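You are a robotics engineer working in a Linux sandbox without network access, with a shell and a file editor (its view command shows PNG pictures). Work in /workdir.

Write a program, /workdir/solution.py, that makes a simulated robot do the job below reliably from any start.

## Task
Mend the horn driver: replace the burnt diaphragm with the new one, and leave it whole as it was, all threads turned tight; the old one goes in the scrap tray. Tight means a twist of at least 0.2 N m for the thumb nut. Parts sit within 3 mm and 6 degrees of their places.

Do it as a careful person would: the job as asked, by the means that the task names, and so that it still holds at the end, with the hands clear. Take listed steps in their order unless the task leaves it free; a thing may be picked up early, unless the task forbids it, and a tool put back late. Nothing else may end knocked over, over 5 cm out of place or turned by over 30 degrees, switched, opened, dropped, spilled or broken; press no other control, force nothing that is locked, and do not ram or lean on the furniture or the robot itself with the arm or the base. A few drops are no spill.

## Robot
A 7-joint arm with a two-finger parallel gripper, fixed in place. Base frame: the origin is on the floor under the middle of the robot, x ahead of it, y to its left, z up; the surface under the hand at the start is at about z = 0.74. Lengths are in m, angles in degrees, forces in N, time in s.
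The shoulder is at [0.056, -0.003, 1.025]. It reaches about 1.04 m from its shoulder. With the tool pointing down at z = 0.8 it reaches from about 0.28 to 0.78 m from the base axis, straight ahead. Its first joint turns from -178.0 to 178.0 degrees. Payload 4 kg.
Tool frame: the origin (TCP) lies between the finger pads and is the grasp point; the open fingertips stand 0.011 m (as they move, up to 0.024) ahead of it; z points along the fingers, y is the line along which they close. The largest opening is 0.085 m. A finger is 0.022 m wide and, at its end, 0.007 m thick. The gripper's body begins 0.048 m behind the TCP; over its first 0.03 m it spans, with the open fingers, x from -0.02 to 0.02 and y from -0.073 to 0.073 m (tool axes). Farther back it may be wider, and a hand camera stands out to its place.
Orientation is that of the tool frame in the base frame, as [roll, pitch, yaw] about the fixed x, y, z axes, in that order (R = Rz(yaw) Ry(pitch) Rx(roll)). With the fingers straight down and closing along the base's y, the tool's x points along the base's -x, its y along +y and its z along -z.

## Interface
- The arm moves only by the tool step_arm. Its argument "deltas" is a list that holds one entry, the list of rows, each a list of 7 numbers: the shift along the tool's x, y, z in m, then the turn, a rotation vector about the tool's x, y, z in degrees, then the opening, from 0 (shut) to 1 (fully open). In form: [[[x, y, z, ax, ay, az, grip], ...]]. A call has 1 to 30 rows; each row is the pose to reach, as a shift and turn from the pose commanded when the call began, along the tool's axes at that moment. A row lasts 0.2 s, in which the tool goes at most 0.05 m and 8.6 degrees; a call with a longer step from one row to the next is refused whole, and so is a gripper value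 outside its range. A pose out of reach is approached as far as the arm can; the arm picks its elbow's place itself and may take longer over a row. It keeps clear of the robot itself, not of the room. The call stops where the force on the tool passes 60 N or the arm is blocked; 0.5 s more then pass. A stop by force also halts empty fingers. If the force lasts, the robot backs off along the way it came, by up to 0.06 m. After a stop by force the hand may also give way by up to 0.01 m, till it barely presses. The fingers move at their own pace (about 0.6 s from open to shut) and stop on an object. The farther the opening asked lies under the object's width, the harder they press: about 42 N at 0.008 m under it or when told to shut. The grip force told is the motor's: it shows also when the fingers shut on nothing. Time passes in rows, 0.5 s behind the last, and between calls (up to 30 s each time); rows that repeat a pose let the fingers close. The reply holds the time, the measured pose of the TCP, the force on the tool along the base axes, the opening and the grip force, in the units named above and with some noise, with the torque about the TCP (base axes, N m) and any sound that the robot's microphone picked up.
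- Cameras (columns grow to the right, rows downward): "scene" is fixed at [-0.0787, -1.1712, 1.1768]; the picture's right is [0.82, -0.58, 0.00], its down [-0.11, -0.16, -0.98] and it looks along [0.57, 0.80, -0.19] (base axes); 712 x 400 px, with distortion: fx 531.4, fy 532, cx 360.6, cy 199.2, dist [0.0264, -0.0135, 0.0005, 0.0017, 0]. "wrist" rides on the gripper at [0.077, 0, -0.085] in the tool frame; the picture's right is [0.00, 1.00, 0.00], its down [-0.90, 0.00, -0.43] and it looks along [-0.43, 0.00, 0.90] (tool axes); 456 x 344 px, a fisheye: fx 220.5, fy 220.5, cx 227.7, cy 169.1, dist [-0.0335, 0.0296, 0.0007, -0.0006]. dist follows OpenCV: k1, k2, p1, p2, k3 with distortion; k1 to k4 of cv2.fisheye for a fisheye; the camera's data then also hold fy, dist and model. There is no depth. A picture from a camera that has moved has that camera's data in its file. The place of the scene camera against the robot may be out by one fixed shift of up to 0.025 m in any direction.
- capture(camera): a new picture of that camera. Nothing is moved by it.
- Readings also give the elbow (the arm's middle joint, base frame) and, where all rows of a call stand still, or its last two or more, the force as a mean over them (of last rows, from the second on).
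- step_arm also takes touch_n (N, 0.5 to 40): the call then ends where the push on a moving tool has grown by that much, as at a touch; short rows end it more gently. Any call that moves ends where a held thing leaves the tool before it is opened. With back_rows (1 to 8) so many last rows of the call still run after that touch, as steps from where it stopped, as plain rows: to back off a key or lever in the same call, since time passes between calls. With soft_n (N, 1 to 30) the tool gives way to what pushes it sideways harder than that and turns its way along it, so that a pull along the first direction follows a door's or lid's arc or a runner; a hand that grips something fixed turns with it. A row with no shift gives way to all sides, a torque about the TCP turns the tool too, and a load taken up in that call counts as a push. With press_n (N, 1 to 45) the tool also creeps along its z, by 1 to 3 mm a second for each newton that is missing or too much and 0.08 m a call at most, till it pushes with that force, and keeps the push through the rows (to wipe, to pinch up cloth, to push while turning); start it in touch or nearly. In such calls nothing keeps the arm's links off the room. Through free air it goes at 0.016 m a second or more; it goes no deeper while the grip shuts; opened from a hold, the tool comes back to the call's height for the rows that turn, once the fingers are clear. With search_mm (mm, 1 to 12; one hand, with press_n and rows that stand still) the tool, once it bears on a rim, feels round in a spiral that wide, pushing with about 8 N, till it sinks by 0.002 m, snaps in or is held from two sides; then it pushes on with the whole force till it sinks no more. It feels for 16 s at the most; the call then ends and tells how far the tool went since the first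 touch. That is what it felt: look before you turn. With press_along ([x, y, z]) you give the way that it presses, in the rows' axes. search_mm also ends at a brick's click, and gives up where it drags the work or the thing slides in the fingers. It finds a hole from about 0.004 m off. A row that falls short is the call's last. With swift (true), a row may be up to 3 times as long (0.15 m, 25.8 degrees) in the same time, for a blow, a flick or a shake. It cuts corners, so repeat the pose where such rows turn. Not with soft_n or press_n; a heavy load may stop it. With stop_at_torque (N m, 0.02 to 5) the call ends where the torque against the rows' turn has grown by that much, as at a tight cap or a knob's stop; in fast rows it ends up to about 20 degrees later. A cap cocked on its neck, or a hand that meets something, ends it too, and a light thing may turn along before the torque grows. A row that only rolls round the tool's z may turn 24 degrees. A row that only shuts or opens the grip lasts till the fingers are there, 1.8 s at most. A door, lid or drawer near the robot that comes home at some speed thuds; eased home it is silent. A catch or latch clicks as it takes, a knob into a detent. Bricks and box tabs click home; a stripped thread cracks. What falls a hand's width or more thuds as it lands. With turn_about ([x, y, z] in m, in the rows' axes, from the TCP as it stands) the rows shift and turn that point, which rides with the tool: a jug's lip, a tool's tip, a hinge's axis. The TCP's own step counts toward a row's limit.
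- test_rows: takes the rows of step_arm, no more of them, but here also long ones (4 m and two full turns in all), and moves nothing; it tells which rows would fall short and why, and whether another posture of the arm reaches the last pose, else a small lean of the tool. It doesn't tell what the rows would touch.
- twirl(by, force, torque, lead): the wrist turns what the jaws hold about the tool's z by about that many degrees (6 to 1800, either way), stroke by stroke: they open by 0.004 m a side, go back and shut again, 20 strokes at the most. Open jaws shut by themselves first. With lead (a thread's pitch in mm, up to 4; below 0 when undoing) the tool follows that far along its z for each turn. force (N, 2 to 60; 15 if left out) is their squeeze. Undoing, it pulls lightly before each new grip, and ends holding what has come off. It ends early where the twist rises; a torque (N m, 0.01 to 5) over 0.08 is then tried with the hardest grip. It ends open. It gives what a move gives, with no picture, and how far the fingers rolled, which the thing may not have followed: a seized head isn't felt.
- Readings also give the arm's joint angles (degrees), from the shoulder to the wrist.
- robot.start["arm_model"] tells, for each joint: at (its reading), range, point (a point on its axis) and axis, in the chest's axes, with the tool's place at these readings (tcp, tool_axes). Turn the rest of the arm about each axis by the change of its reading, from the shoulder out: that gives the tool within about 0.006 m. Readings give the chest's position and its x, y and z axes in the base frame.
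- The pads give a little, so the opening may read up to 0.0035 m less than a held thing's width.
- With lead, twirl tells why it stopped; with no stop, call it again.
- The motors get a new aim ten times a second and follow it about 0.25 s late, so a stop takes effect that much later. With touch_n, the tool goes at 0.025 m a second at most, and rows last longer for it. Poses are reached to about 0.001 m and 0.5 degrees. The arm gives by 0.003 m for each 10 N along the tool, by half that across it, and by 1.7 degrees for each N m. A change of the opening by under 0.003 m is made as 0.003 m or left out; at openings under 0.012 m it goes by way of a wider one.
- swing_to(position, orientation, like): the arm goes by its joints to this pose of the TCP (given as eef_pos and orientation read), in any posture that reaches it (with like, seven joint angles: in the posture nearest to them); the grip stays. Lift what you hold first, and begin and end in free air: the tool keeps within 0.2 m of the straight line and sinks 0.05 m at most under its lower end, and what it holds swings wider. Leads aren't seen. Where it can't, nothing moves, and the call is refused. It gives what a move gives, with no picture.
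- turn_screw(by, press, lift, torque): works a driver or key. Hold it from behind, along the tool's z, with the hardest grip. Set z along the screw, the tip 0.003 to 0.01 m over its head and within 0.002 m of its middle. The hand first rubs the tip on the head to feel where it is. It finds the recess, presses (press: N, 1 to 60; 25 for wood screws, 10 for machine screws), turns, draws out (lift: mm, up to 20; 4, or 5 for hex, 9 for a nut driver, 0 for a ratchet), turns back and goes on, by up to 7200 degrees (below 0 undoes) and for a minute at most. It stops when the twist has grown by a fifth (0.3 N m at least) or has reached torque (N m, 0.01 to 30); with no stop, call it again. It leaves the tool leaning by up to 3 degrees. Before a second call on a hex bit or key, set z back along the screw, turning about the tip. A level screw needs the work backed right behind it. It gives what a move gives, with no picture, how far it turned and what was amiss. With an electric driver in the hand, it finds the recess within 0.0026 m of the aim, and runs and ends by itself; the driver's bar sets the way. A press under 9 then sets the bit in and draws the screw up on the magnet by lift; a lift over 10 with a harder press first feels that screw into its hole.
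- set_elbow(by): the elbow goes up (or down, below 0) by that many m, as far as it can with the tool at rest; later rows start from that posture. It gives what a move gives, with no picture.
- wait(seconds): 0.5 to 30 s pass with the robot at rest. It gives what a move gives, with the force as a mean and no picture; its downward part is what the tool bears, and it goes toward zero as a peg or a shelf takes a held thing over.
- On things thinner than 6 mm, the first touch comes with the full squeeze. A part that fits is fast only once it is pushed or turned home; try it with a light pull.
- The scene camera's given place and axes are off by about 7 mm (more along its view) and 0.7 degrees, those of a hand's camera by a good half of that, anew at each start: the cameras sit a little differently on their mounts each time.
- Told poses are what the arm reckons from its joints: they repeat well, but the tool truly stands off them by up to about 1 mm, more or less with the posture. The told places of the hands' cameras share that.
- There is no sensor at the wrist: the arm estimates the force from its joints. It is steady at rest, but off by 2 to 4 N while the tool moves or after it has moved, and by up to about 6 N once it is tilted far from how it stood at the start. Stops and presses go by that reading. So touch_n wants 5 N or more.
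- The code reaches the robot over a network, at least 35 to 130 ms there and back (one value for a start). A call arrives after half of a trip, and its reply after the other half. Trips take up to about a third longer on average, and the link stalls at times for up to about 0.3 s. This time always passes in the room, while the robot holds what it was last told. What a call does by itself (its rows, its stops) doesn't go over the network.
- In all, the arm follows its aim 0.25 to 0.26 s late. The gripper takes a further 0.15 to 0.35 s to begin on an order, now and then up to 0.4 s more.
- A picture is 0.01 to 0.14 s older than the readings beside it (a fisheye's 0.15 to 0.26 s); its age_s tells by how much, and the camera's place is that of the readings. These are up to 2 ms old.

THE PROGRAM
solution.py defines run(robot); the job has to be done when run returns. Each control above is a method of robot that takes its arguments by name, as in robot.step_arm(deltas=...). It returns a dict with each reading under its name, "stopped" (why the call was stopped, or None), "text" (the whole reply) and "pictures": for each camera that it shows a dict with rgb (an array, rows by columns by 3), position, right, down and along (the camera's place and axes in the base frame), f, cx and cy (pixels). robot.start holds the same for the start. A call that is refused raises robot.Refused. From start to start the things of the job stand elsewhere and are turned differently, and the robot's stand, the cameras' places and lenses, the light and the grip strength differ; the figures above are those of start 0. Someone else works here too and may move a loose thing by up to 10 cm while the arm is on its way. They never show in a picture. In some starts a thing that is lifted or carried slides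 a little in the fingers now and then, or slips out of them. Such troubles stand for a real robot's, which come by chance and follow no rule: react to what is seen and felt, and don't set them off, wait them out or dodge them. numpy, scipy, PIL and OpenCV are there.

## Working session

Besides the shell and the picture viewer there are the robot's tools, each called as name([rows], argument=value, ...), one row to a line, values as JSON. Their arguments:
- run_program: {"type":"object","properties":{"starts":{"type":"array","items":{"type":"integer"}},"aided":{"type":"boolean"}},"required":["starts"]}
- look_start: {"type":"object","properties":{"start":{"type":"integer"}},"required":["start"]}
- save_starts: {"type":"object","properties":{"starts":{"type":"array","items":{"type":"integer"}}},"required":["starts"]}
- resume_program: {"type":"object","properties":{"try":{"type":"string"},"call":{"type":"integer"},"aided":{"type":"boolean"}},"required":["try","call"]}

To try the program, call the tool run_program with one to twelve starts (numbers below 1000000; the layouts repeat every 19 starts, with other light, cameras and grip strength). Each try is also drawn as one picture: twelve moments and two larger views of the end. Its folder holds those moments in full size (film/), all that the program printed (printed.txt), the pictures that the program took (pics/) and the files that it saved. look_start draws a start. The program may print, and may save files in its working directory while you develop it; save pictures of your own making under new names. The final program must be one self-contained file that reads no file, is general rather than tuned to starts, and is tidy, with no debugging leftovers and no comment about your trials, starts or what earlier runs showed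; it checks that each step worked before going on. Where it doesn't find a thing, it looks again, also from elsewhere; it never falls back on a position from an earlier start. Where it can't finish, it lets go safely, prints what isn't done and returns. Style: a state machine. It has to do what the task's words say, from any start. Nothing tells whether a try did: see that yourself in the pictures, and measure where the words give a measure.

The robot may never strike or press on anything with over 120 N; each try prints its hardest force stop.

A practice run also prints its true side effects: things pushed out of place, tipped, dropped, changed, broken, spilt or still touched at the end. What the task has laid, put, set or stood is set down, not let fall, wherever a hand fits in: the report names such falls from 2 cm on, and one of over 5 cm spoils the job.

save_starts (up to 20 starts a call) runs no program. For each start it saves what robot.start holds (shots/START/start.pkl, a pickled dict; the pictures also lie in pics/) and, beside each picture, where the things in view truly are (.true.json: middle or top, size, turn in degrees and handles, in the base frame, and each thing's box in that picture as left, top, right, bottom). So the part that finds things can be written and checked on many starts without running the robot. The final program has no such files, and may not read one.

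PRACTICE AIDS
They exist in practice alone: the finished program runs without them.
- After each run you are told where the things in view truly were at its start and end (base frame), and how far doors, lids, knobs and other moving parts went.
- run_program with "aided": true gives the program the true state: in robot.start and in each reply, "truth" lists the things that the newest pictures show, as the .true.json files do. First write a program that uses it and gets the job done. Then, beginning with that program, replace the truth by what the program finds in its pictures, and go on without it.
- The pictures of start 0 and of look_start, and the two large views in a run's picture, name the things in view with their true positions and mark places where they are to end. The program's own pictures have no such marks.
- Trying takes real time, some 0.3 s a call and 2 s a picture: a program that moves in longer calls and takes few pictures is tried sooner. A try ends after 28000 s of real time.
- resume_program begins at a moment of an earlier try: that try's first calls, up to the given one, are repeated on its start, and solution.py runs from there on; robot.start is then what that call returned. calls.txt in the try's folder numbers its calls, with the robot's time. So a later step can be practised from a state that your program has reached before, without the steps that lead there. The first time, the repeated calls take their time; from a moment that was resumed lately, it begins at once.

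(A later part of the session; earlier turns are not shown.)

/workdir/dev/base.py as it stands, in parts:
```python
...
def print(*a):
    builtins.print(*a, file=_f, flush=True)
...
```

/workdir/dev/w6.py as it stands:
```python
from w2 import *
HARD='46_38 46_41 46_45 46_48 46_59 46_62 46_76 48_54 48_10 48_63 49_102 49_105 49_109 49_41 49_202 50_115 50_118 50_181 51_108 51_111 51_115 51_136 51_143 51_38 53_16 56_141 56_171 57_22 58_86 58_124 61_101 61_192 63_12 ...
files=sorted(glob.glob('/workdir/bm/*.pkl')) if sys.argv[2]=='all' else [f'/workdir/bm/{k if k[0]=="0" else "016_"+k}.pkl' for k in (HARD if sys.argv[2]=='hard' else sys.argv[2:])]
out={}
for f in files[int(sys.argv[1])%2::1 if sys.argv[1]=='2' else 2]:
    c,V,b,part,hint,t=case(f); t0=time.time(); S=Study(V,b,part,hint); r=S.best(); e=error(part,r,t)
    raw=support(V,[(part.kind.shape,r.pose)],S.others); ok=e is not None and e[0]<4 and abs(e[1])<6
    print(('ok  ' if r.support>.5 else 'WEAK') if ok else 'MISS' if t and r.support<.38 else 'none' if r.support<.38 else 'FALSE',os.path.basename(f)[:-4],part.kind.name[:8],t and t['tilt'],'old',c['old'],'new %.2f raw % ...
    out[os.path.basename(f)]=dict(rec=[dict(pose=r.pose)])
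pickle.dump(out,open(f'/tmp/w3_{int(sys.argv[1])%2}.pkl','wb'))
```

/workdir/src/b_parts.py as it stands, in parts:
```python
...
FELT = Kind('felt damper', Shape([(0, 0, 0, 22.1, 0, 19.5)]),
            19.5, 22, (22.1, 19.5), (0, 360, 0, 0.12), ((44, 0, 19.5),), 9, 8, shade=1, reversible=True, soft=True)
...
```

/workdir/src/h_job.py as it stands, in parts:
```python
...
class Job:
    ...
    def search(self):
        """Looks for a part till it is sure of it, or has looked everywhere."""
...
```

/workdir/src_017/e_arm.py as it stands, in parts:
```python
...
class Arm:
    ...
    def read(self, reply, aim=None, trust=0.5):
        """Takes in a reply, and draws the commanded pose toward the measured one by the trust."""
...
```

```bash
cd /workdir && python dev/stat.py 020 | grep -v "study\|SEARCH" | cut -c1-200
```

```text
start124 | FIT NEW DIAPHRAGM (HAND) | INJECTED DROP new diaphragm [503.1  83.5 808.6] from driver 189.3 gripping False
start124 | FIT NEW DIAPHRAGM (HAND) | SETBACK the new diaphragm has slipped out | at [503.1  83.5 808.6] [-35.6   0.    0. ] [5.4, 37.2, -7.6, 103.8, 7.2, 39.4, -52.6]
start124 | FIT CORK GASKET (HAND) | INJECTED DROP cork gasket [558.7 372.9 890.4] from driver 119.0 gripping False
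start124 | FIT CORK GASKET (HAND) | SETBACK the cork gasket has slipped out | at [558.7 372.9 890.4] [75.3 -0.2 -0. ] [22.7, 54.9, -36.0, 56.3, 29.8, 76.8, 22.4]
start124 | TAKE THUMB NUT (BENCH) | SETBACK the thumb nut has moved | at [510.9 140.  821.4] [30.2  0.2  0. ] [-13.2, 49.2, -51.0, 97.9, 45.2, 55.6, -25.0]
start124 | LOCATE THUMB NUT (BENCH) | SETBACK the thumb nut is not where it was | at [510.4 140.3 840.8] [105.   -0.2  -0.1] [-19.6, 56.8, -68.7, 96.8, 57.2, 68.6, 40.6]
start124 | FIT THUMB NUT (HAND) | >> 381 step_arm {'heard': 'thud'} None [6.8, 30.5, -22.7, 94.7, 8.5, 53.2, -136.0]
start124 | FIT THUMB NUT (HAND) | INJECTED DROP thumb nut [496.6 203.8 913.2] from driver 99.5 gripping False
start124 | FIT THUMB NUT (HAND) | SETBACK the thumb nut has slipped out | at [496.6 203.8 913.2] [-104.9    5.6   -1.9] [7.0, 30.3, -22.5, 94.9, 8.8, 52.8, -136.3]
start124 | FIT THUMB NUT (HAND) | >> 447 step_arm {'the tool went since the first touch': [-0.0008, -0.0005, -0.0069]} stopped in row 3: it sank and bears again, or is held from two sides; the command
start124 |  | END 478 1218.1 2783 left 0
start125 | SET_DOWN THUMB NUT (HAND) | >> 109 step_arm {'heard': 'thud'} None [-30.2, 53.8, -51.8, 79.5, 43.2, 67.2, 97.3]
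start125 | SET_DOWN THUMB NUT (HAND) | INJECTED DROP thumb nut [606.9 -39.  851.8] from driver 138.3 gripping False
start125 | SET_DOWN THUMB NUT (HAND) | SETBACK the thumb nut has slipped out | at [606.9 -39.  851.8] [124.    0.3  -0.2] [-30.2, 53.8, -51.8, 79.5, 43.2, 67.2, 97.4]
start125 | SET_DOWN CLAMP RING (HAND) | INJECTED DROP clamp ring [637.7  55.4 892.7] from driver 46.2 gripping False
start125 | SET_DOWN CLAMP RING (HAND) | SETBACK the clamp ring has slipped out | at [637.7  55.4 892.7] [-141.4    0.     0.1] [23.4, 47.2, 36.9, 70.4, -27.8, 71.1, -128.1]
start125 | FIT CORK GASKET (HAND) | INJECTED DROP cork gasket [666.2 243.  844.7] from driver 151.7 gripping False
start125 | FIT CORK GASKET (HAND) | SETBACK the cork gasket has slipped out | at [666.2 243.  844.7] [-21.9   0.    0. ] [24.2, 57.3, 6.6, 51.0, -5.9, 72.0, -40.7]
start125 | TAKE CLAMP RING (BENCH) | SETBACK the fingers do not get round the clamp ring | at [680.8 -51.5 819.8] [98.4 -0.1 -0.1] [-12.2, 55.7, -16.9, 62.0, 15.5, 64.3, 94.1]
start125 | LOCATE CLAMP RING (BENCH) | SETBACK the clamp ring is not where it was | at [680.8 -51.7 830.1] [68.1  0.   0. ] [-9.4, 54.3, -10.2, 61.4, 9.1, 65.1, 67.6]
start125 | TAKE FELT DAMPER (BENCH) | >> 328 step_arm {} stopped in row 1: the held thing left the tool; the commanded pose is now the measured one [-10.6, 42.3, -12.7, 101.8, 14.0, 37.4, 43.5]
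start125 | FIT THUMB NUT (HAND) | INJECTED DROP thumb nut [522.5 149.4 891.2] from driver 111.3 gripping False
start125 | FIT THUMB NUT (HAND) | SETBACK the thumb nut has slipped out | at [522.5 149.4 891.2] [17.6  0.2 -0.2] [-15.8, 47.6, -60.7, 90.7, 43.8, 68.1, -36.3]
start125 | FIT THUMB NUT (HAND) | >> 453 step_arm {'the tool went since the first touch': [-0.0006, 0.0007, -0.0066]} stopped in row 3: it sank and bears again, or is held from two sides; the commande
start125 |  | END 524 1390.7 3088 left 0
start126 | SET_DOWN THUMB NUT (HAND) | INJECTED DROP thumb nut [607.6 164.2 817.2] from driver 140.0 gripping False
start126 | SET_DOWN THUMB NUT (HAND) | SETBACK the thumb nut has slipped out | at [607.6 164.2 817.2] [168.3   0.    0.1] [-9.9, 62.7, -59.2, 75.1, 53.6, 71.3, 117.0]
start126 | SET_DOWN CLAMP RING (HAND) | INJECTED DROP clamp ring [572.7 -73.5 891.5] from driver 114.8 gripping False
start126 | SET_DOWN CLAMP RING (HAND) | SETBACK the clamp ring has slipped out | at [572.7 -73.5 891.5] [136.3  -0.1  -0.4] [-40.0, 52.0, -63.0, 84.0, 47.5, 72.7, 108.3]
start126 | FIT FELT DAMPER (HAND) | INJECTED DROP felt damper [584.   70.8 901.3] from driver 63.7 gripping False
start126 | FIT FELT DAMPER (HAND) | SETBACK the felt damper has slipped out | at [584.   70.8 901.3] [-43.7   0.    0. ] [1.7, 37.5, -10.0, 81.4, 6.9, 61.7, -56.7]
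start126 | FIT THUMB NUT (HAND) | >> 350 step_arm {'heard': 'thud'} None [-31.5, 41.1, -50.5, 90.4, 34.2, 64.8, -55.4]
start126 | FIT THUMB NUT (HAND) | INJECTED DROP thumb nut [542.1 -15.  905.8] from driver 96.9 gripping False
start126 | FIT THUMB NUT (HAND) | SETBACK the thumb nut has slipped out | at [542.1 -15.  905.8] [-28.4  -0.1  -0.2] [-31.5, 41.1, -50.5, 90.5, 34.3, 64.8, -55.4]
start126 |  | END 531 1358.5 3309 left 2 the thumb nut has slipped out
start127 | SET_DOWN THUMB NUT (HAND) | >> 108 step_arm {'heard': 'thud'} None [-20.4, 60.1, -73.2, 73.2, 56.5, 84.4, 116.1]
start127 | SET_DOWN THUMB NUT (HAND) | INJECTED DROP thumb nut [608.6  95.9 905.9] from driver 104.7 gripping False
start127 | SET_DOWN THUMB NUT (HAND) | SETBACK the thumb nut has slipped out | at [608.6  95.9 905.9] [162.4   0.1  -0.1] [-20.4, 60.0, -73.1, 73.2, 56.4, 84.4, 115.8]
start127 | SET_DOWN BACK COVER (HAND) | INJECTED DROP back cover [572.3 440.5 823.3] from driver 245.7 gripping False
start127 | SET_DOWN BACK COVER (HAND) | SETBACK the back cover has slipped out | at [572.3 440.5 823.3] [91.2 -0.1 -0.2] [26.7, 70.3, -52.5, 42.3, 49.1, 82.1, 31.8]
start127 | TAKE FELT DAMPER (SEAT) | >> 150 step_arm {} stopped in row 3: the held thing left the tool; the commanded pose is now the measured one [2.6, 46.9, -34.1, 77.9, 27.4, 63.5, -115.0]
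start127 | SET_DOWN FELT DAMPER (HAND) | >> 152 step_arm {} stopped in row 2: the held thing left the tool; the commanded pose is now the measured one [2.5, 45.3, -34.4, 76.4, 26.3, 66.1, -114.2]
start127 | SET_DOWN FELT DAMPER (HAND) | SETBACK the felt damper has slipped out | at [576.6 194.  888.9] [-74.6  -0.2  -0.1] [2.5, 45.3, -34.4, 76.4, 26.3, 66.1, -114.2] stopped in row 2: the held th
start127 | SET_DOWN CLAMP RING (HAND) | INJECTED DROP clamp ring [642.2 136.  891.4] from driver 88.6 gripping False
start127 | SET_DOWN CLAMP RING (HAND) | SETBACK the clamp ring has slipped out | at [642.2 136.  891.4] [-14.5  -0.2   0.1] [-5.7, 53.8, -44.3, 63.4, 35.7, 75.6, -49.0]
start127 | FIT CORK GASKET (HAND) | INJECTED DROP cork gasket [557.1 204.6 891.5] from driver 21.4 gripping False
start127 | FIT CORK GASKET (HAND) | SETBACK the cork gasket has slipped out | at [557.1 204.6 891.5] [-14.6   0.2  -0.3] [1.1, 44.7, -39.3, 79.8, 29.2, 65.5, -58.7]
start127 | TAKE CORK GASKET (BENCH) | SETBACK the cork gasket has moved | at [397.2 295.7 801.8] [165.3  -0.   -0.1] [2.5, 61.9, -70.8, 103.2, 64.8, 67.1, 69.7]
start127 | LOCATE CORK GASKET (BENCH) | SETBACK the cork gasket is not where it was | at [397.4 297.2 820.6] [135.3  -0.1  -0. ] [3.3, 57.3, -68.1, 102.1, 59.4, 65.4, 43.4]
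start127 |  | END 496 1347.9 3078 left 0
start128 | SET_DOWN THUMB NUT (HAND) | >> 80 step_arm {'heard': 'thud'} None [-35.4, 58.9, -70.3, 78.0, 55.1, 80.1, 106.7]
start128 | SET_DOWN THUMB NUT (HAND) | INJECTED DROP thumb nut [600.8 -39.8 887.9] from driver 121.3 gripping False
start128 | SET_DOWN THUMB NUT (HAND) | SETBACK the thumb nut has slipped out | at [600.8 -39.8 887.9] [140.5  -0.2   0.1] [-35.4, 58.9, -70.3, 78.0, 55.1, 80.1, 106.7]
start128 | SET_DOWN FELT DAMPER (HAND) | INJECTED DROP felt damper [632.6  21.1 901. ] from driver 83.3 gripping False
start128 | SET_DOWN FELT DAMPER (HAND) | SETBACK the felt damper has slipped out | at [632.6  21.1 901. ] [114.9   0.   -0.1] [-8.3, 44.3, -20.3, 70.4, 15.2, 67.7, 102.5]
start128 | FIT NEW DIAPHRAGM (HAND) | INJECTED DROP new diaphragm [666.9 -50.5 891.4] from driver 70.5 gripping False
start128 | FIT NEW DIAPHRAGM (HAND) | SETBACK the new diaphragm has slipped out | at [666.9 -50.5 891.4] [-25.   -0.1  -0. ] [-3.5, 47.9, 3.0, 61.8, -2.2, 70.3, -18.8]
start128 | FIT FELT DAMPER (HAND) | SETBACK the felt damper is not where it was | at [712.8   1.8 922. ] [-19.9  -0.1   0. ] [6.4, 54.5, 19.3, 43.6, -15.6, 83.8, -13.1]
start128 | FIT BACK COVER (HAND) | INJECTED DROP back cover [705.7  22.8 898.4] from driver 22.2 gripping False
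start128 | FIT BACK COVER (HAND) | SETBACK the back cover has slipped out | at [705.7  22.8 898.4] [-126.     0.1   -0.3] [19.3, 58.7, 51.0, 50.5, -42.0, 84.9, -108.3]
start128 | FIT THUMB NUT (HAND) | >> 522 step_arm {'the tool went since the first touch': [-0.0013, 0.0008, -0.0078]} stopped in row 3: it sank and bears again, or is held from two sides; the commande
start128 | LOCATE THUMB NUT (BENCH) | SETBACK the thumb nut is not where it was | at [ 631.6 -110.7  840. ] [10.2  0.1  0.1] [-35.0, 59.4, -54.2, 71.2, 47.2, 71.9, -8.7]
start128 |  | END 635 1712.5 3889 left 0
start129 | SET_DOWN FELT DAMPER (HAND) | >> 137 step_arm {'heard': 'thud'} None [-38.4, 53.7, -67.8, 100.3, 55.2, 66.1, 112.3]
start129 | SET_DOWN FELT DAMPER (HAND) | INJECTED DROP felt damper [513.6  -3.9 847. ] from driver 153.3 gripping False
start129 | SET_DOWN FELT DAMPER (HAND) | SETBACK the felt damper has slipped out | at [513.6  -3.9 847. ] [159.3  -0.4  -0.3] [-38.4, 53.6, -67.8, 100.3, 55.1, 66.2, 112.3]
start129 | FIT CORK GASKET (HAND) | >> 229 step_arm {'the tool went since the first touch': [-0.0002, -0.0004, -0.0082]} stopped in row 3: it sank and bears again, or is held from two sides; the comma
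start129 | TAKE FELT DAMPER (BENCH) | >> 254 step_arm {} stopped in row 2: the held thing left the tool; the commanded pose is now the measured one [-6.6, 41.4, -10.2, 102.4, 11.0, 37.1, -90.8]
start129 | TAKE BACK COVER (BENCH) | SETBACK the back cover has moved | at [619.7 344.8 816.5] [-65.5   0.1   0.2] [27.6, 60.4, -10.4, 50.5, 9.5, 69.8, -101.7]
start129 | LOCATE BACK COVER (BENCH) | SETBACK the back cover is not where it was | at [619.7 344.8 836.4] [-36.   -0.2  -0.1] [25.4, 59.9, -17.5, 49.2, 16.1, 72.8, -75.3]
start129 |  | END 437 1117.6 2612 left 0
start130 | SET_DOWN THUMB NUT (HAND) | INJECTED DROP thumb nut [566.7 137.4 907. ] from driver 89.9 gripping False
start130 | SET_DOWN THUMB NUT (HAND) | SETBACK the thumb nut has slipped out | at [566.7 137.4 907. ] [173.4   0.    0.2] [-18.4, 58.1, -74.8, 80.3, 55.6, 82.6, 118.2]
start130 |  | END 263 744.5 1769 left 15 the thumb nut has slipped out
start131 | SET_DOWN THUMB NUT (HAND) | INJECTED DROP thumb nut [548.  188.1 815.8] from driver 142.7 gripping False
start131 | SET_DOWN THUMB NUT (HAND) | SETBACK the thumb nut has slipped out | at [548.  188.1 815.8] [151.8  -0.3   0.1] [-11.2, 62.5, -66.1, 86.7, 59.3, 70.9, 87.6]
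start131 | SET_DOWN CORK GASKET (HAND) | INJECTED DROP cork gasket [551.2  71.2 890.7] from driver 44.1 gripping False
start131 | SET_DOWN CORK GASKET (HAND) | SETBACK the cork gasket has slipped out | at [551.2  71.2 890.7] [118.3   0.   -0.1] [-25.4, 50.1, -63.2, 88.4, 46.5, 70.7, 72.9]
start131 | SCRAP BURNT DIAPHRAGM (HAND) | >> 219 step_arm {'heard': 'thud'} None [-24.3, 53.0, -19.0, 57.7, 16.8, 69.5, -32.5]
start131 | SCRAP BURNT DIAPHRAGM (HAND) | INJECTED DROP burnt diaphragm [ 669.9 -181.1  872.7] from driver 246.7 gripping False
start131 | SCRAP BURNT DIAPHRAGM (HAND) | SETBACK the burnt diaphragm has slipped out | at [ 669.9 -181.1  872.7] [-39.6  -1.2  -1.9] [-24.3, 53.0, -19.0, 57.8, 16.8, 69.5, -32.5]
start131 | TAKE FELT DAMPER (BENCH) | >> 302 step_arm {} stopped in row 3: the held thing left the tool; the commanded pose is now the measured one [-23.2, 50.2, -18.0, 82.5, 17.7, 50.0, -2.1]
start131 | FIT BACK COVER (HAND) | >> 339 step_arm {'the tool went since the first touch': [-0.0016, -0.0007, -0.005]} stopped in row 3: it sank and bears again, or is held from two sides; the command
start131 | FIT THUMB NUT (HAND) | >> 368 step_arm {'heard': 'thud'} None [5.3, 36.1, -16.0, 84.3, 10.6, 60.9, -35.7]
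start131 | FIT THUMB NUT (HAND) | INJECTED DROP thumb nut [556.8 132.9 905.5] from driver 87.1 gripping False
start131 | FIT THUMB NUT (HAND) | SETBACK the thumb nut has slipped out | at [556.8 132.9 905.5] [-12.2   0.1  -0.1] [5.2, 36.1, -16.0, 84.4, 10.6, 60.9, -35.7]
start131 | FIT THUMB NUT (HAND) | >> 475 step_arm {'the tool went since the first touch': [-0.0007, -0.0003, -0.0068]} stopped in row 3: it sank and bears again, or is held from two sides; the command
start131 |  | END 506 1255.6 2885 left 0
start132 | SET_DOWN FELT DAMPER (HAND) | INJECTED DROP felt damper [535.3 201.4 900.6] from driver 103.2 gripping False
start132 | SET_DOWN FELT DAMPER (HAND) | SETBACK the felt damper has slipped out | at [535.3 201.4 900.6] [170.4   0.1   0.3] [-9.1, 51.8, -63.8, 82.9, 46.7, 74.6, 112.0]
start132 | SET_DOWN CORK GASKET (HAND) | >> 177 step_arm {'heard': 'thud'} None [-16.3, 51.5, -40.1, 65.9, 32.1, 72.9, 41.9]
start132 | SET_DOWN CORK GASKET (HAND) | INJECTED DROP cork gasket [650.7  17.1 891.6] from driver 132.4 gripping False
start132 | SET_DOWN CORK GASKET (HAND) | SETBACK the cork gasket has slipped out | at [650.7  17.1 891.6] [63.6 -0.2 -0.1] [-16.3, 51.5, -40.1, 65.9, 32.1, 72.9, 41.9]
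start132 | FIT CLAMP RING (HAND) | INJECTED DROP clamp ring [621.9 147.2 892.4] from driver 0.1 gripping False
start132 | FIT CLAMP RING (HAND) | SETBACK the clamp ring has slipped out | at [621.9 147.2 892.4] [-39.2   0.1   0. ] [7.0, 45.2, -15.0, 69.1, 11.3, 67.1, -61.3]
start132 | TAKE FELT DAMPER (BENCH) | >> 283 step_arm {} stopped in row 3: the held thing left the tool; the commanded pose is now the measured one [-4.6, 55.3, -49.3, 92.3, 48.7, 56.0, 79.2]
start132 | TAKE FELT DAMPER (BENCH) | SETBACK the felt damper has slipped out | at [523.5 198.6 787.1] [140.6   0.1  -0.1] [-4.6, 55.3, -49.3, 92.3, 48.7, 56.0, 79.2] stopped in row 3: the held thing 
start132 | FIT THUMB NUT (HAND) | >> 333 step_arm {'heard': 'thud'} None [13.9, 46.5, -23.3, 68.9, 18.0, 68.0, -17.1]
start132 | FIT THUMB NUT (HAND) | INJECTED DROP thumb nut [584.6 250.7 891.5] from driver 110.5 gripping False
start132 | FIT THUMB NUT (HAND) | SETBACK the thumb nut has slipped out | at [584.6 250.7 891.5] [20.3  0.1 -0.1] [13.9, 46.5, -23.3, 68.9, 18.0, 68.0, -17.1]
start132 | FIT THUMB NUT (HAND) | >> 398 step_arm {'the tool went since the first touch': [-0.0006, -0.0004, -0.0068]} stopped in row 3: it sank and bears again, or is held from two sides; the command
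start132 |  | END 469 1194.3 2668 left 0
start133 | SET_DOWN CORK GASKET (HAND) | INJECTED DROP cork gasket [561.9   3.6 891.7] from driver 44.8 gripping False
start133 | SET_DOWN CORK GASKET (HAND) | SETBACK the cork gasket has slipped out | at [561.9   3.6 891.7] [152.1   0.   -0.1] [-33.3, 51.5, -64.9, 87.1, 48.1, 72.4, 113.8]
start133 | SCRAP BURNT DIAPHRAGM (HAND) | >> 214 step_arm {'heard': 'thud'} None [-34.4, 57.5, -52.9, 65.7, 44.6, 75.4, 68.0]
start133 | SCRAP BURNT DIAPHRAGM (HAND) | INJECTED DROP burnt diaphragm [ 645.5 -127.7  873.8] from driver 134.0 gripping False
start133 | SCRAP BURNT DIAPHRAGM (HAND) | SETBACK the burnt diaphragm has slipped out | at [ 645.5 -127.7  873.8] [82.3 -0.5 -0.7] [-34.4, 57.5, -52.9, 65.7, 44.6, 75.4, 68.0]
start133 |  | END 445 1163.2 2589 left 0
start134 | SET_DOWN THUMB NUT (HAND) | >> 80 step_arm {'heard': 'thud'} None [-44.3, 62.6, -63.2, 73.4, 54.9, 75.6, 117.1]
start134 | SET_DOWN THUMB NUT (HAND) | INJECTED DROP thumb nut [ 607.5 -168.1  840.6] from driver 147.3 gripping False
start134 | SET_DOWN THUMB NUT (HAND) | SETBACK the thumb nut has slipped out | at [ 607.5 -168.1  840.6] [135.   -0.1   0.1] [-44.3, 62.5, -63.2, 73.5, 54.9, 75.5, 117.1]
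start134 | SET_DOWN THUMB NUT (HAND) | >> 108 step_arm {} stopped in row 5: the held thing left the tool; the commanded pose is now the measured one [-39.3, 59.7, -48.0, 70.3, 44.3, 68.5, -57.4]
start134 | SET_DOWN THUMB NUT (HAND) | SETBACK the thumb nut has slipped out | at [ 620.4 -183.   817.8] [-47.4  -0.5   0.4] [-39.3, 59.7, -48.0, 70.3, 44.3, 68.5, -57.4] stopped in row 5: the held th
start134 | TAKE BACK COVER (SEAT) | >> 177 step_arm {} stopped in row 7: the held thing left the tool; the commanded pose is now the measured one [-37.2, 58.0, -72.9, 84.4, 55.8, 78.5, 112.1]
start134 | TAKE BACK COVER (SEAT) | SETBACK the back cover has slipped out | at [575.4 -25.1 887.1] [150.8  -0.   -0.2] [-37.2, 58.0, -72.9, 84.4, 55.8, 78.5, 112.1] stopped in row 7: the held thing l
start134 | SET_DOWN CLAMP RING (HAND) | INJECTED DROP clamp ring [609.8  -1.1 892.5] from driver 42.4 gripping False
start134 | SET_DOWN CLAMP RING (HAND) | SETBACK the clamp ring has slipped out | at [609.8  -1.1 892.5] [-74.9   0.1   0.1] [-10.6, 41.8, -18.9, 76.7, 13.8, 63.8, -84.8]
start134 | SCRAP BURNT DIAPHRAGM (HAND) | INJECTED DROP burnt diaphragm [ 641.6 -234.   873.3] from driver 219.4 gripping False
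start134 | SCRAP BURNT DIAPHRAGM (HAND) | SETBACK the burnt diaphragm has slipped out | at [ 641.6 -234.   873.3] [11.3  0.1  0. ] [-36.1, 56.5, -36.2, 56.4, 30.6, 75.2, 16.8]
start134 | FIT NEW DIAPHRAGM (HAND) | >> 347 step_arm {'heard': 'thud'} None [-43.0, 45.1, -49.4, 85.8, 36.2, 65.9, -38.3]
start134 | FIT NEW DIAPHRAGM (HAND) | INJECTED DROP new diaphragm [ 549.8 -135.7  890.7] from driver 113.4 gripping False
start134 | FIT NEW DIAPHRAGM (HAND) | SETBACK the new diaphragm has slipped out | at [ 549.8 -135.7  890.7] [-25.2   0.1   0. ] [-43.1, 45.1, -49.5, 85.9, 36.1, 65.9, -38.3]
start134 |  | END 578 1521.8 3189 left 0
start135 | SET_DOWN FELT DAMPER (HAND) | INJECTED DROP felt damper [648.1 124.5 900.8] from driver 42.3 gripping False
start135 | SET_DOWN FELT DAMPER (HAND) | SETBACK the felt damper has slipped out | at [648.1 124.5 900.8] [166.2  -0.1   0. ] [-10.9, 59.0, -60.1, 61.5, 48.5, 82.6, 126.9]
start135 | SET_DOWN CORK GASKET (HAND) | >> 201 step_arm {'heard': 'thud'} None [2.7, 66.7, -12.2, 31.3, 11.4, 82.7, -107.3]
start135 | SET_DOWN CORK GASKET (HAND) | INJECTED DROP cork gasket [752.   67.  844.2] from driver 158.3 gripping False
start135 | SET_DOWN CORK GASKET (HAND) | SETBACK the cork gasket has slipped out | at [752.   67.  844.2] [-98.3  -0.2   0. ] [2.7, 66.5, -12.2, 31.6, 11.5, 82.5, -107.4]
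start135 | TAKE CORK GASKET (BENCH) | SETBACK the fingers do not get round the cork gasket | at [742.8  71.4 807.1] [-38.6   0.3   0. ] [1.8, 66.5, -13.8, 39.0, 12.7, 75.5, -49.3]
start135 | FIT CORK GASKET (HAND) | INJECTED DROP cork gasket [673.6 118.3 889. ] from driver 65.2 gripping False
start135 | FIT CORK GASKET (HAND) | SETBACK the cork gasket has slipped out | at [673.6 118.3 889. ] [-85.2  -0.1   0.3] [8.4, 51.0, -5.8, 56.2, 4.8, 73.3, -98.7]
start135 | TAKE CORK GASKET (BENCH) | SETBACK the cork gasket has moved | at [751.   70.1 809.1] [97.1 -0.   0.2] [-4.7, 73.1, -47.5, 33.8, 45.3, 83.4, 77.3]
start135 | FIT FELT DAMPER (HAND) | >> 344 step_arm {'heard': 'thud'} None [-12.6, 56.1, -48.6, 58.7, 39.4, 79.6, 53.3]
start135 | FIT FELT DAMPER (HAND) | INJECTED DROP felt damper [668.3  67.2 901.2] from driver 101.2 gripping False
start135 | FIT FELT DAMPER (HAND) | SETBACK the felt damper has slipped out | at [668.3  67.2 901.2] [81.4 -0.  -0.1] [-12.6, 56.2, -48.7, 58.6, 39.4, 79.7, 53.4]
start135 | TAKE FELT DAMPER (BENCH) | >> 363 step_arm {} stopped in row 3: the held thing left the tool; the commanded pose is now the measured one [-1.0, 58.2, -13.2, 63.2, 13.0, 61.0, -96.0]
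start135 | FIT THUMB NUT (HAND) | >> 455 step_arm {'the tool went since the first touch': [-0.0025, 0.0005, -0.0084]} stopped in row 3: it sank and bears again, or is held from two sides; the commande
start135 | LOCATE THUMB NUT (BENCH) | SETBACK the thumb nut is not where it was | at [643.2  20.3 840.3] [-8.3 -0.1  0.1] [-13.2, 52.0, -31.3, 71.4, 27.2, 63.9, -28.3]
start135 |  | END 537 1331.5 2897 left 0
```

```bash
cd /workdir && pgrep -f w6.py; wc -l /tmp/bm_all2.txt; cut -d' ' -f1 /tmp/bm_all2.txt | sort | uniq -c; cut -d' ' -f1 dev/bm_before.txt | sort | uniq -c; grep -v "^ok\|^none" /tmp/bm_all2.txt
```

```text
423 /tmp/bm_all2.txt
     14 FALSE
      4 MISS
      2 WEAK
     76 none
    327 ok
     10 FALSE
      3 MISS
      2 WEAK
     75 none
    233 ok
FALSE 016_49_168 felt dam None old 0.15 new 0.54 raw 0.54 None 15s
FALSE 016_51_76 felt dam None old 0.15 new 0.42 raw 0.42 None 12s
FALSE 016_71_139 thumb nu None old 0.27 new 0.39 raw 0.39 None 28s
FALSE 017_22_218 thumb nu None old 0.4 new 0.42 raw 0.42 None 27s
FALSE 017_32_61 back cov None old 0.39 new 0.39 raw 0.39 None 63s
FALSE 017_59_86 felt dam None old 0.47 new 0.40 raw 0.43 None 17s
FALSE 017_59_93 felt dam None old 0.41 new 0.49 raw 0.53 None 17s
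FALSE 017_59_96 felt dam None old 0.39 new 0.45 raw 0.48 None 15s
FALSE 017_62_127 thumb nu 0 old 0.77 new 0.77 raw 0.77 [2. 6.] 12s
FALSE 019_113_30 thumb nu None old 0.3 new 0.38 raw 0.38 None 16s
FALSE 019_113_47 thumb nu 90 old 0.41 new 0.41 raw 0.41 [ 14. -14.] 19s
FALSE 019_113_89 thumb nu 90 old 0.42 new 0.39 raw 0.40 [ 12. -14.] 21s
FALSE 019_119_29 thumb nu 0 old 0.74 new 0.74 raw 0.74 [3. 8.] 10s
FALSE 019_120_113 thumb nu 0 old 0.76 new 0.76 raw 0.76 [3. 7.] 10s
MISS 016_51_108 felt dam 0 old 0.16 new 0.35 raw 0.35 [43. 10.] 10s
MISS 017_60_38 back cov 0 old 0.23 new 0.22 raw 0.22 [ 47. 114.] 58s
MISS 017_64_96 back cov 0 old 0.16 new 0.21 raw 0.21 [50. 81.] 69s
MISS 019_113_54 thumb nu 0 old 0.05 new 0.08 raw 0.17 [49.  0.] 13s
WEAK 017_32_29 back cov 69 old 0.47 new 0.47 raw 0.47 [ 0. -0.] 74s
WEAK 017_32_51 back cov 69 old 0.47 new 0.47 raw 0.47 [0. 0.] 62s
```

```bash
cd /workdir && grep -v "^    >>" runs/020_start130/out.txt | cut -c1-150 | sed -n '/INJECTED/,$p' | head -34; echo; grep -v "^    >>" runs/020_start126/out.txt | cut -c1-150 | tail -22
```

```text
  INJECTED DROP thumb nut [566.7 137.4 907. ] from driver 89.9 gripping False
  SETBACK the thumb nut has slipped out | at [566.7 137.4 907. ] [173.4   0.    0.2] [-18.4, 58.1, -74.8, 80.3, 55.6, 82.6, 118.2] 
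SEARCH THUMB NUT (LOST) call 81 t 276 real 731
    p20 study 0.74 err [-0.3 -0.4  0.4] tilt 180.0/180 hint [548. 150.] cpu 11
LOCATE THUMB NUT (ASTRAY) call 92 t 296 real 771
    grasp w 14.0 open 28.0 rest 85 at [540.  162.2 786.7] tw 78 [-35.7  -4.3] cpu 6
    p21 fit_lying 0.64 err [ 0.6 -2.5  0.6] tilt 180.0/180 
TAKE THUMB NUT (ASTRAY) call 94 t 316 real 796
    p22 fit_lying 0.58 err [-0.1 -2.1  0.6] tilt 180.0/180 
    shut to 13.6 force 33.9
    p23 fit_held 0.62 err [-0.7  4.2  4.8] tilt 179.3/180 hold [-1.4  0.1  9.5] open 13.6 
SET_DOWN THUMB NUT (HAND) call 100 t 323 real 812
    p24 fit_held 0.63 err [-1.4  3.   5.3] tilt 84.8/85 hold [-1.2  0.2  9.5] open 13.6 
    touch -0.2 lateral [ 0.3 -0.1] at [526.4 195.2 770.5] tw -86 [-52.2 -26.6] [48.2, 66.1, -5.0, 81.4, 57.2, 78.2, -151.9]
SEARCH THUMB NUT (LOST) call 107 t 340 real 843
    p28 study 0.68 err [ 0.7 -0.1  1.4] tilt 90.4/90 hint [544. 174.] cpu 10
LOCATE THUMB NUT (ASTRAY) call 118 t 360 real 883
    grasp w 25.0 open 39.0 rest 85 at [539.9 164.6 781.1] tw 98 [-5.  -2.5] cpu 11
    p29 fit_lying 0.63 err [ 1.  -0.7  1.4] tilt 90.4/90 
TAKE THUMB NUT (ASTRAY) call 120 t 384 real 917
    p30 fit_lying 0.57 err [ 0.9 -0.4  1.4] tilt 90.4/90 
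    shut to 25.8 force 38.5
    p31 fit_held 0.56 err [ 0.2 -0.6  1. ] tilt 90.5/90 hold [23.6  0.3 17.4] open 25.8 
SET_DOWN THUMB NUT (HAND) call 126 t 391 real 932
    p32 fit_held 0.62 err [ 0.2 -0.9  1.6] tilt 85.0/84 hold [23.6  0.3 17.4] open 25.8 
    touch 0.5 lateral [ 0.3 -0.3] at [538.4 170.6 781.1] tw 97 [-9.9 -5.1] [-3.1, 58.6, -53.3, 92.6, 63.1, 65.5, 44.6]
SEARCH THUMB NUT (LOST) call 132 t 402 real 953
    p36 study 0.67 err [ 0.3 -0.   1. ] tilt 90.2/90 hint [546. 176.] cpu 11
LOCATE THUMB NUT (ASTRAY) call 142 t 421 real 1000
    grasp w 25.0 open 39.0 rest 85 at [538.8 170.  777.4] tw -83 [-10.6  -5.3] cpu 11
    p37 fit_lying 0.64 err [0.8 0.4 1. ] tilt 90.2/90 
TAKE THUMB NUT (ASTRAY) call 144 t 446 real 1042
    p38 fit_lying 0.63 err [0.3 0.2 1. ] tilt 90.2/90 
    shut to 25.8 force 36.9

FIT THUMB NUT (HAND) call 490 t 1246 real 3106
SET_DOWN THUMB NUT (HAND) call 490 t 1246 real 3106
    p142 fit_held 0.56 err [ 0.  -0.5  0.7] tilt 69.6/71 hold [21.7 -0.2 18.8] open 25.6 
    touch 0.6 lateral [ 0.1 -0. ] at [562.8 -92.6 773.4] tw -101 [ 1.9 -0.7] [-25.0, 48.2, -21.9, 92.3, 20.9, 43.2, -116.8]
SEARCH THUMB NUT (LOST) call 496 t 1257 real 3123
    p146 study 0.72 err [-0.2  0.6 -0. ] tilt 72.0/71 hint [ 568. -102.] cpu 11
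LOCATE THUMB NUT (ASTRAY) call 506 t 1276 real 3160
    grasp w 25.0 open 39.0 rest 72.00376580526391 at [563.  -91.4 773.6] tw -102 [-0.  0.] cpu 55
    p147 fit_lying 0.60 err [ 0.2  0.4 -0. ] tilt 72.0/71 
TAKE THUMB NUT (ASTRAY) call 508 t 1309 real 3242
    p148 fit_lying 0.55 err [ 0.4  0.5 -0. ] tilt 72.0/71 
    shut to 25.6 force 31.7
    p149 fit_held 0.46 err [0.2 0.5 0.3] tilt 71.9/71 hold [22.  -0.4 18.7] open 25.6 
FIT THUMB NUT (HAND) call 514 t 1316 real 3252
SET_DOWN THUMB NUT (HAND) call 514 t 1316 real 3252
    p150 fit_held 0.52 err [-0.3  0.5  0.7] tilt 72.0/71 hold [22.1 -0.3 18.7] open 25.6 
    touch 0.4 lateral [0.1 0.1] at [563.1 -91.7 773.1] tw -102 [-0.1  0. ] [-22.0, 48.0, -19.2, 91.6, 20.6, 44.1, -118.0]
SEARCH THUMB NUT (LOST) call 520 t 1326 real 3265
    p154 study 0.66 err [-0.4  0.1 -0. ] tilt 72.3/71 hint [ 568. -102.] cpu 11
GIVE_UP THUMB NUT (ASTRAY) call 530 t 1345 real 3300
WITHDRAW THUMB NUT (ASTRAY) call 530 t 1345 real 3300
END 531 1358.5 3309 left 2 the thumb nut has slipped out
```

```bash
cd /workdir && for r in 015 016 017 019 020; do echo $r $(cat runs/${r}_*/out.txt | grep -c "TAKE FELT") $(python dev/stat.py $r | grep "TAKE FELT" | grep -c "left the tool"); done; for s in 125 127 132 135; do echo == $s; grep -A7 -B3 "left the tool" runs/020_start$s/out.txt | cut -c1-130 | grep -v "^--" | head -14; done
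```

```text
015 28 1
016 35 3
017 27 2
019 31 2
020 30 7
== 125
    p93 fit_lying 0.68 err [ 0.1 -0.6 -0.4] tilt 0.0/0 
TAKE FELT DAMPER (BENCH) call 324 t 828 real 1938
    p94 fit_lying 0.50 err [-0.2 -0.2 -0.4] tilt 0.0/0 
    >> 328 step_arm {} stopped in row 1: the held thing left the tool; the commanded pose is now the measured one [-10.6, 42.3, -1
    shut to 36.3 force 5.1
    p95 fit_held 0.57 err [ 0.  -0.2 -0.2] tilt 0.2/0 hold [-0.4  0.  30.8] open 35.9 
FIT FELT DAMPER (HAND) call 330 t 836 real 1954
    p96 fit_held 0.55 err [-0.1  0.3 -0.2] tilt 0.1/0 hold [-0.8  0.1 30.8] open 35.9 
    p96 fit_driver 0.65 err [-0.2  0.2 -0.1] yaw 0.5 
    touch -0.0 lateral [ 0.5 -0.2] at [621.4  98.7 861.2] tw 29 [0.1 0.1] [4.1, 45.3, -10.8, 74.3, 8.6, 61.1, 22.7]
    p97 fit_driver 0.62 err [-0.3  0.2 -0.1] yaw 0.7 
== 127
TAKE FELT DAMPER (SEAT) call 145 t 479 real 1187
    p33 fit_lying 0.72 err [ 0.4 -1.8 -0.2] tilt 0.0/0 
    shut to 35.2 force 8.1
    >> 150 step_arm {} stopped in row 3: the held thing left the tool; the commanded pose is now the measured one [2.6, 46.9, -34.
    p34 fit_held 0.61 err [ 0.3 -2.3  0.3] tilt 0.1/0 hold [ 0.4 -0.2 30.9] open 36.3 
SET_DOWN FELT DAMPER (HAND) call 151 t 485 real 1205
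    >> 152 step_arm {} stopped in row 2: the held thing left the tool; the commanded pose is now the measured one [2.5, 45.3, -34.
  SETBACK the felt damper has slipped out | at [576.6 194.  888.9] [-74.6  -0.2  -0.1] [2.5, 45.3, -34.4, 76.4, 26.3, 66.1, -114.2
SEARCH FELT DAMPER (LOST) call 152 t 487 real 1208
    p38 study 0.70 err [-0.7 -0.4 -1.9] tilt 2.0/0 hint [624. 176.] cpu 9
LOCATE FELT DAMPER (SEAT) call 162 t 506 real 1257
    grasp w 44.0 open 58.0 rest 0 at [573.6 195.8 861.9] tw -35 [-0.3 -4.2] cpu 29
    p39 fit_driver 0.68 err [ 0.  -0.9 -0.4] yaw -0.4 
    p39 fit_lying 0.55 err [-0.2 -0.5 -1.9] tilt 2.0/0 
== 132
TAKE FELT DAMPER (BENCH) call 278 t 676 real 1549
    p77 fit_lying 0.54 err [-0.3  0.4 -0.4] tilt 0.0/180 
    shut to 36.8 force 3.6
    >> 283 step_arm {} stopped in row 3: the held thing left the tool; the commanded pose is now the measured one [-4.6, 55.3, -49
  SETBACK the felt damper has slipped out | at [523.5 198.6 787.1] [140.6   0.1  -0.1] [-4.6, 55.3, -49.3, 92.3, 48.7, 56.0, 79.2]
SEARCH FELT DAMPER (LOST) call 283 t 682 real 1562
    p81 study 0.69 err [ 0.  -0.2 -0.4] tilt 0.0/180 hint [510. 184.] cpu 9
LOCATE FELT DAMPER (ASTRAY) call 293 t 701 real 1617
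    grasp w 44.0 open 58.0 rest 0 at [508.  183.  778.4] tw -2 [ 2.1 -5.6] cpu 14
    p82 fit_lying 0.64 err [ 0.9 -0.2 -0.4] tilt 0.0/180 
TAKE FELT DAMPER (ASTRAY) call 295 t 729 real 1683
    p83 fit_lying 0.53 err [ 0.2 -0.2 -0.3] tilt 0.0/180 
== 135
TAKE FELT DAMPER (BENCH) call 358 t 852 real 1947
    p103 fit_lying 0.46 err [-0.4 -0.8 -3. ] tilt 1.1/0 
    shut to 30.8 force 19.1
    >> 363 step_arm {} stopped in row 3: the held thing left the tool; the commanded pose is now the measured one [-1.0, 58.2, -13
    p104 fit_held 0.64 err [ 0.3 -1.1 -0.9] tilt 1.2/0 hold [ 0.5  0.2 28.9] open 36.4 
FIT FELT DAMPER (HAND) call 364 t 858 real 1963
SET_DOWN FELT DAMPER (HAND) call 364 t 858 real 1963
    p105 fit_held 0.55 err [-0.2  0.1 -1.9] tilt 1.7/0 hold [-1.2  0.1 34.4] open 36.4 
    touch -1.4 lateral [ 0.4 -0.5] at [716.1  44.  782. ] tw -87 [-1.9 -0.3] [0.6, 63.0, -10.9, 51.9, 12.9, 66.2, -94.3]
    p106 fit_lying 0.61 err [ 0.9 -1.4 -0.7] tilt 0.0/0 
LOCATE FELT DAMPER (BENCH) call 371 t 869 real 1988
```

```bash
cd /workdir && python - <<'E'
import glob,re
rows=[]
for f in sorted(glob.glob('runs/0[12]*/out.txt')):
    L=open(f).read().split('\n')
    for i,l in enumerate(L):
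        if l.startswith('TAKE FELT'):
            blk=[]
            for m in L[i+1:i+14]:
                if m.startswith(('SEARCH','LOCATE','TAKE')): break
                blk.append(m)
            t='\n'.join(blk); m=re.search(r'shut to ([\d.]+) force ([\d.]+)',t); o=re.search(r'open ([\d.]+)',t)
            if m: rows.append((float(m[2]),float(m[1]),float(o[1]) if o else 0,t.count('left the tool; the commanded pose is now the measured one ['),'slipped out' in t and 'INJECTED' not in t,f[5:17]))
print(len(rows))
import numpy as np
a=np.array([r[:5] for r in rows],float)
for lo,hi in ((0,3),(3,4),(4,5),(5,6),(6,8),(8,12),(12,50)):
    s=a[(a[:,0]>=lo)&(a[:,0]<hi)]
    if len(s): print(lo,hi,len(s),'opening',s[:,1].mean().round(1),'left msgs',(s[:,3]>0).sum(),'slips',s[:,4].sum())
print([r for r in rows if r[4]])
E
for r in 015 016 017 019 020; do python dev/stat.py $r | grep "slipped out" | grep "left the\|held th\|held thing" | cut -d'|' -f2 ; done | sed 's/ (.*//' | sort | uniq -c
```

```text
87
0 3 1 opening 44.3 left msgs 1 slips 0.0
3 4 20 opening 36.4 left msgs 1 slips 2.0
4 5 48 opening 36.3 left msgs 2 slips 0.0
5 6 7 opening 35.3 left msgs 1 slips 0.0
6 8 6 opening 34.7 left msgs 1 slips 0.0
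8 12 1 opening 35.2 left msgs 1 slips 1.0
12 50 4 opening 31.6 left msgs 3 slips 0.0
[(3.5, 36.0, 36.0, 0, True, '017_start59/'), (8.1, 35.2, 36.3, 2, True, '020_start127'), (3.6, 36.8, 0, 1, True, '020_start132')]
      1  FIT BACK COVER
      1  FIT CORK GASKET
      1  FIT NEW DIAPHRAGM
      5  FIT THUMB NUT
      1  SCRAP BURNT DIAPHRAGM
      2  SET_DOWN CLAMP RING
      1  SET_DOWN FELT DAMPER
      1  SET_DOWN THUMB NUT
      1  TAKE BACK COVER
      1  TAKE FELT DAMPER
```

```bash
cd /workdir && tail -22 runs/019_start122/out.txt | cut -c1-160; echo; tail -12 runs/019_start120/out.txt | cut -c1-160; cat dev/x_recheck.py; for s in 112 114 115 116 117 118 119 120 122 123; do echo $s $(grep -B4 INJECTED runs/019_start$s/out.txt | grep -o "^SET_DOWN\|^FIT" | tr '\n' ' '); done
```

```text
    p151 fit_driver 0.56 err [-0.6 -1.  -0.4] yaw 0.4 
    p151 fit_on_stud 0.61 err [-0.9 -1.1 -0.6] tilt 0.0/0 rise -0.2 
  RECHECK before [([0.545, 0.278], -112.0), ([0.443, 0.259], -22.0), ([0.51, 0.18], 158.0)]
    >> 558 twirl {'fingers rolled': 0.0, 'strokes': 2} the twist at the wrist rose to the torque asked for [10.7, 47.9, -37.2, 75.2, 29.2, 66.6, -20.6]
    -0.02, 0.1] | opening: 0.0375 | gripper_force: 0.0 | joint angles: [10.7, 47.9, -37.2, 75.2, 29.2, 66.6, -20.6] | elbow: [0.365, 0.0509, 1.3101] | chest pos
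  RECHECK after [([0.545, 0.278], -113.0), ([0.443, 0.259], -22.0), ([0.51, 0.18], 158.0)]
    p154 fit_driver 0.56 err [-0.5 -0.8 -0.4] yaw 0.5 
    p154 fit_on_stud 0.55 err [-1.  -0.7 -0.6] tilt 0.0/0 rise -0.2 
  RECHECK before [([0.545, 0.278], -113.0), ([0.443, 0.259], -22.0), ([0.51, 0.18], 158.0)]
    >> 568 twirl {'fingers rolled': 0.0, 'strokes': 2} the twist at the wrist rose to the torque asked for [9.0, 37.7, -39.3, 96.6, 27.7, 56.2, -24.8]
     -0.05, 0.19] | opening: 0.0384 | gripper_force: 0.0 | joint angles: [9.0, 37.7, -39.3, 96.6, 27.7, 56.2, -24.8] | elbow: [0.312, 0.033, 1.3598] | chest pos
  RECHECK after [([0.545, 0.278], -113.0), ([0.443, 0.259], -22.0), ([0.51, 0.18], 158.0)]
    p157 fit_driver 0.56 err [-1.4 -0.7 -0.4] yaw 0.5 
    p157 fit_on_stud 0.61 err [-1.5 -0.7 -0.4] tilt 0.0/0 rise -0.0 
  RECHECK before [([0.545, 0.278], -113.0), ([0.443, 0.259], -22.0), ([0.51, 0.18], 158.0)]
    >> 578 twirl {'fingers rolled': 2.0, 'strokes': 2} the twist at the wrist rose to the torque asked for [0.3, 38.5, -34.5, 92.5, 24.7, 56.9, -24.9]
    0.11, 0.22] | opening: 0.0375 | gripper_force: 0.0 | joint angles: [0.3, 38.5, -34.5, 92.5, 24.7, 56.9, -24.9] | elbow: [0.319, -0.0049, 1.3571] | chest pos
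  RECHECK after [([0.545, 0.278], -113.0), ([0.443, 0.259], -22.0), ([0.51, 0.18], 161.0)]
INSPECT THUMB NUT (LOOSE) call 581 t 1482 real 3517
    p160 fit_driver 0.56 err [-0.7 -1.  -0.4] yaw 0.2 
WITHDRAW THUMB NUT (LOOSE) call 583 t 1484 real 3520
END 584 1485.5 3522 left 3 

    0.17, -0.04] | opening: 0.0383 | gripper_force: 0.0 | joint angles: [-24.8, 51.4, -54.9, 80.9, 42.9, 69.7, -31.9] | elbow: [0.3519, -0.144, 1.2911] | chest 
  RECHECK after [([0.694, 0.055], -112.0), ([0.621, 0.129], -107.0), ([0.593, 0.029], -89.0)]
    p144 fit_driver 0.57 err [-0.6 -0.5 -0.3] yaw -0.3 
    p144 fit_on_stud 0.61 err [-0.7 -0.3 -0.1] tilt 0.0/0 rise 0.2 
  RECHECK before [([0.694, 0.055], -112.0), ([0.621, 0.129], -107.0), ([0.593, 0.029], -89.0)]
    >> 544 twirl {'fingers rolled': 2.0, 'strokes': 2} the twist at the wrist rose to the torque asked for [-12.2, 60.9, -49.6, 53.1, 42.5, 80.7, -29.9]
    4, 0.06, 0.0] | opening: 0.0389 | gripper_force: 0.0 | joint angles: [-12.2, 60.9, -49.6, 53.1, 42.5, 80.7, -29.9] | elbow: [0.4151, -0.085, 1.234] | chest 
  RECHECK after [([0.694, 0.055], -113.0), ([0.621, 0.129], -107.0), ([0.593, 0.029], -89.0)]
INSPECT THUMB NUT (LOOSE) call 547 t 1374 real 3262
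    p147 fit_driver 0.67 err [-0.2  0.4 -0.3] yaw -0.7 
WITHDRAW THUMB NUT (LOOSE) call 549 t 1376 real 3265
END 550 1377.5 3267 left 3 
_inspect = Job.inspect
def inspect(s):
    def yaws(): return [(t['centre'][:2], t['yaw']) for t in NOW['truth'] if t['name'] == 'thumb nut' and 'centre' in t]
    for nut in s.bench.nuts:
        s.part = nut
        s.reach_nut(0); s.arm.look(); log('  RECHECK before', yaws())
        s.arm.stroke(NUT_OPEN, 0); r = s.robot.twirl(by=720, force=20, torque=0.2, lead=1); log('   ', r['text'][-330:].replace('\n', ' | ')); s.arm.read(r); s.arm.grip = s.arm.opening
        s.arm.set_grip(s.grasp.opening); s.arm.move(s.arm.within_reach(backed(s.arm.aim, 0.03))); s.arm.look(); log('  RECHECK after', yaws())
    return _inspect(s)
Job.inspect = inspect
112 SET_DOWN SET_DOWN FIT FIT
114 SET_DOWN SET_DOWN SET_DOWN FIT
115 SET_DOWN SET_DOWN SET_DOWN FIT
116 SET_DOWN FIT FIT FIT
117 SET_DOWN SET_DOWN FIT FIT
118 SET_DOWN SET_DOWN SET_DOWN FIT
119 SET_DOWN SET_DOWN FIT
120 SET_DOWN FIT FIT
122 SET_DOWN SET_DOWN SET_DOWN FIT
123 SET_DOWN SET_DOWN FIT SET_DOWN FIT
```

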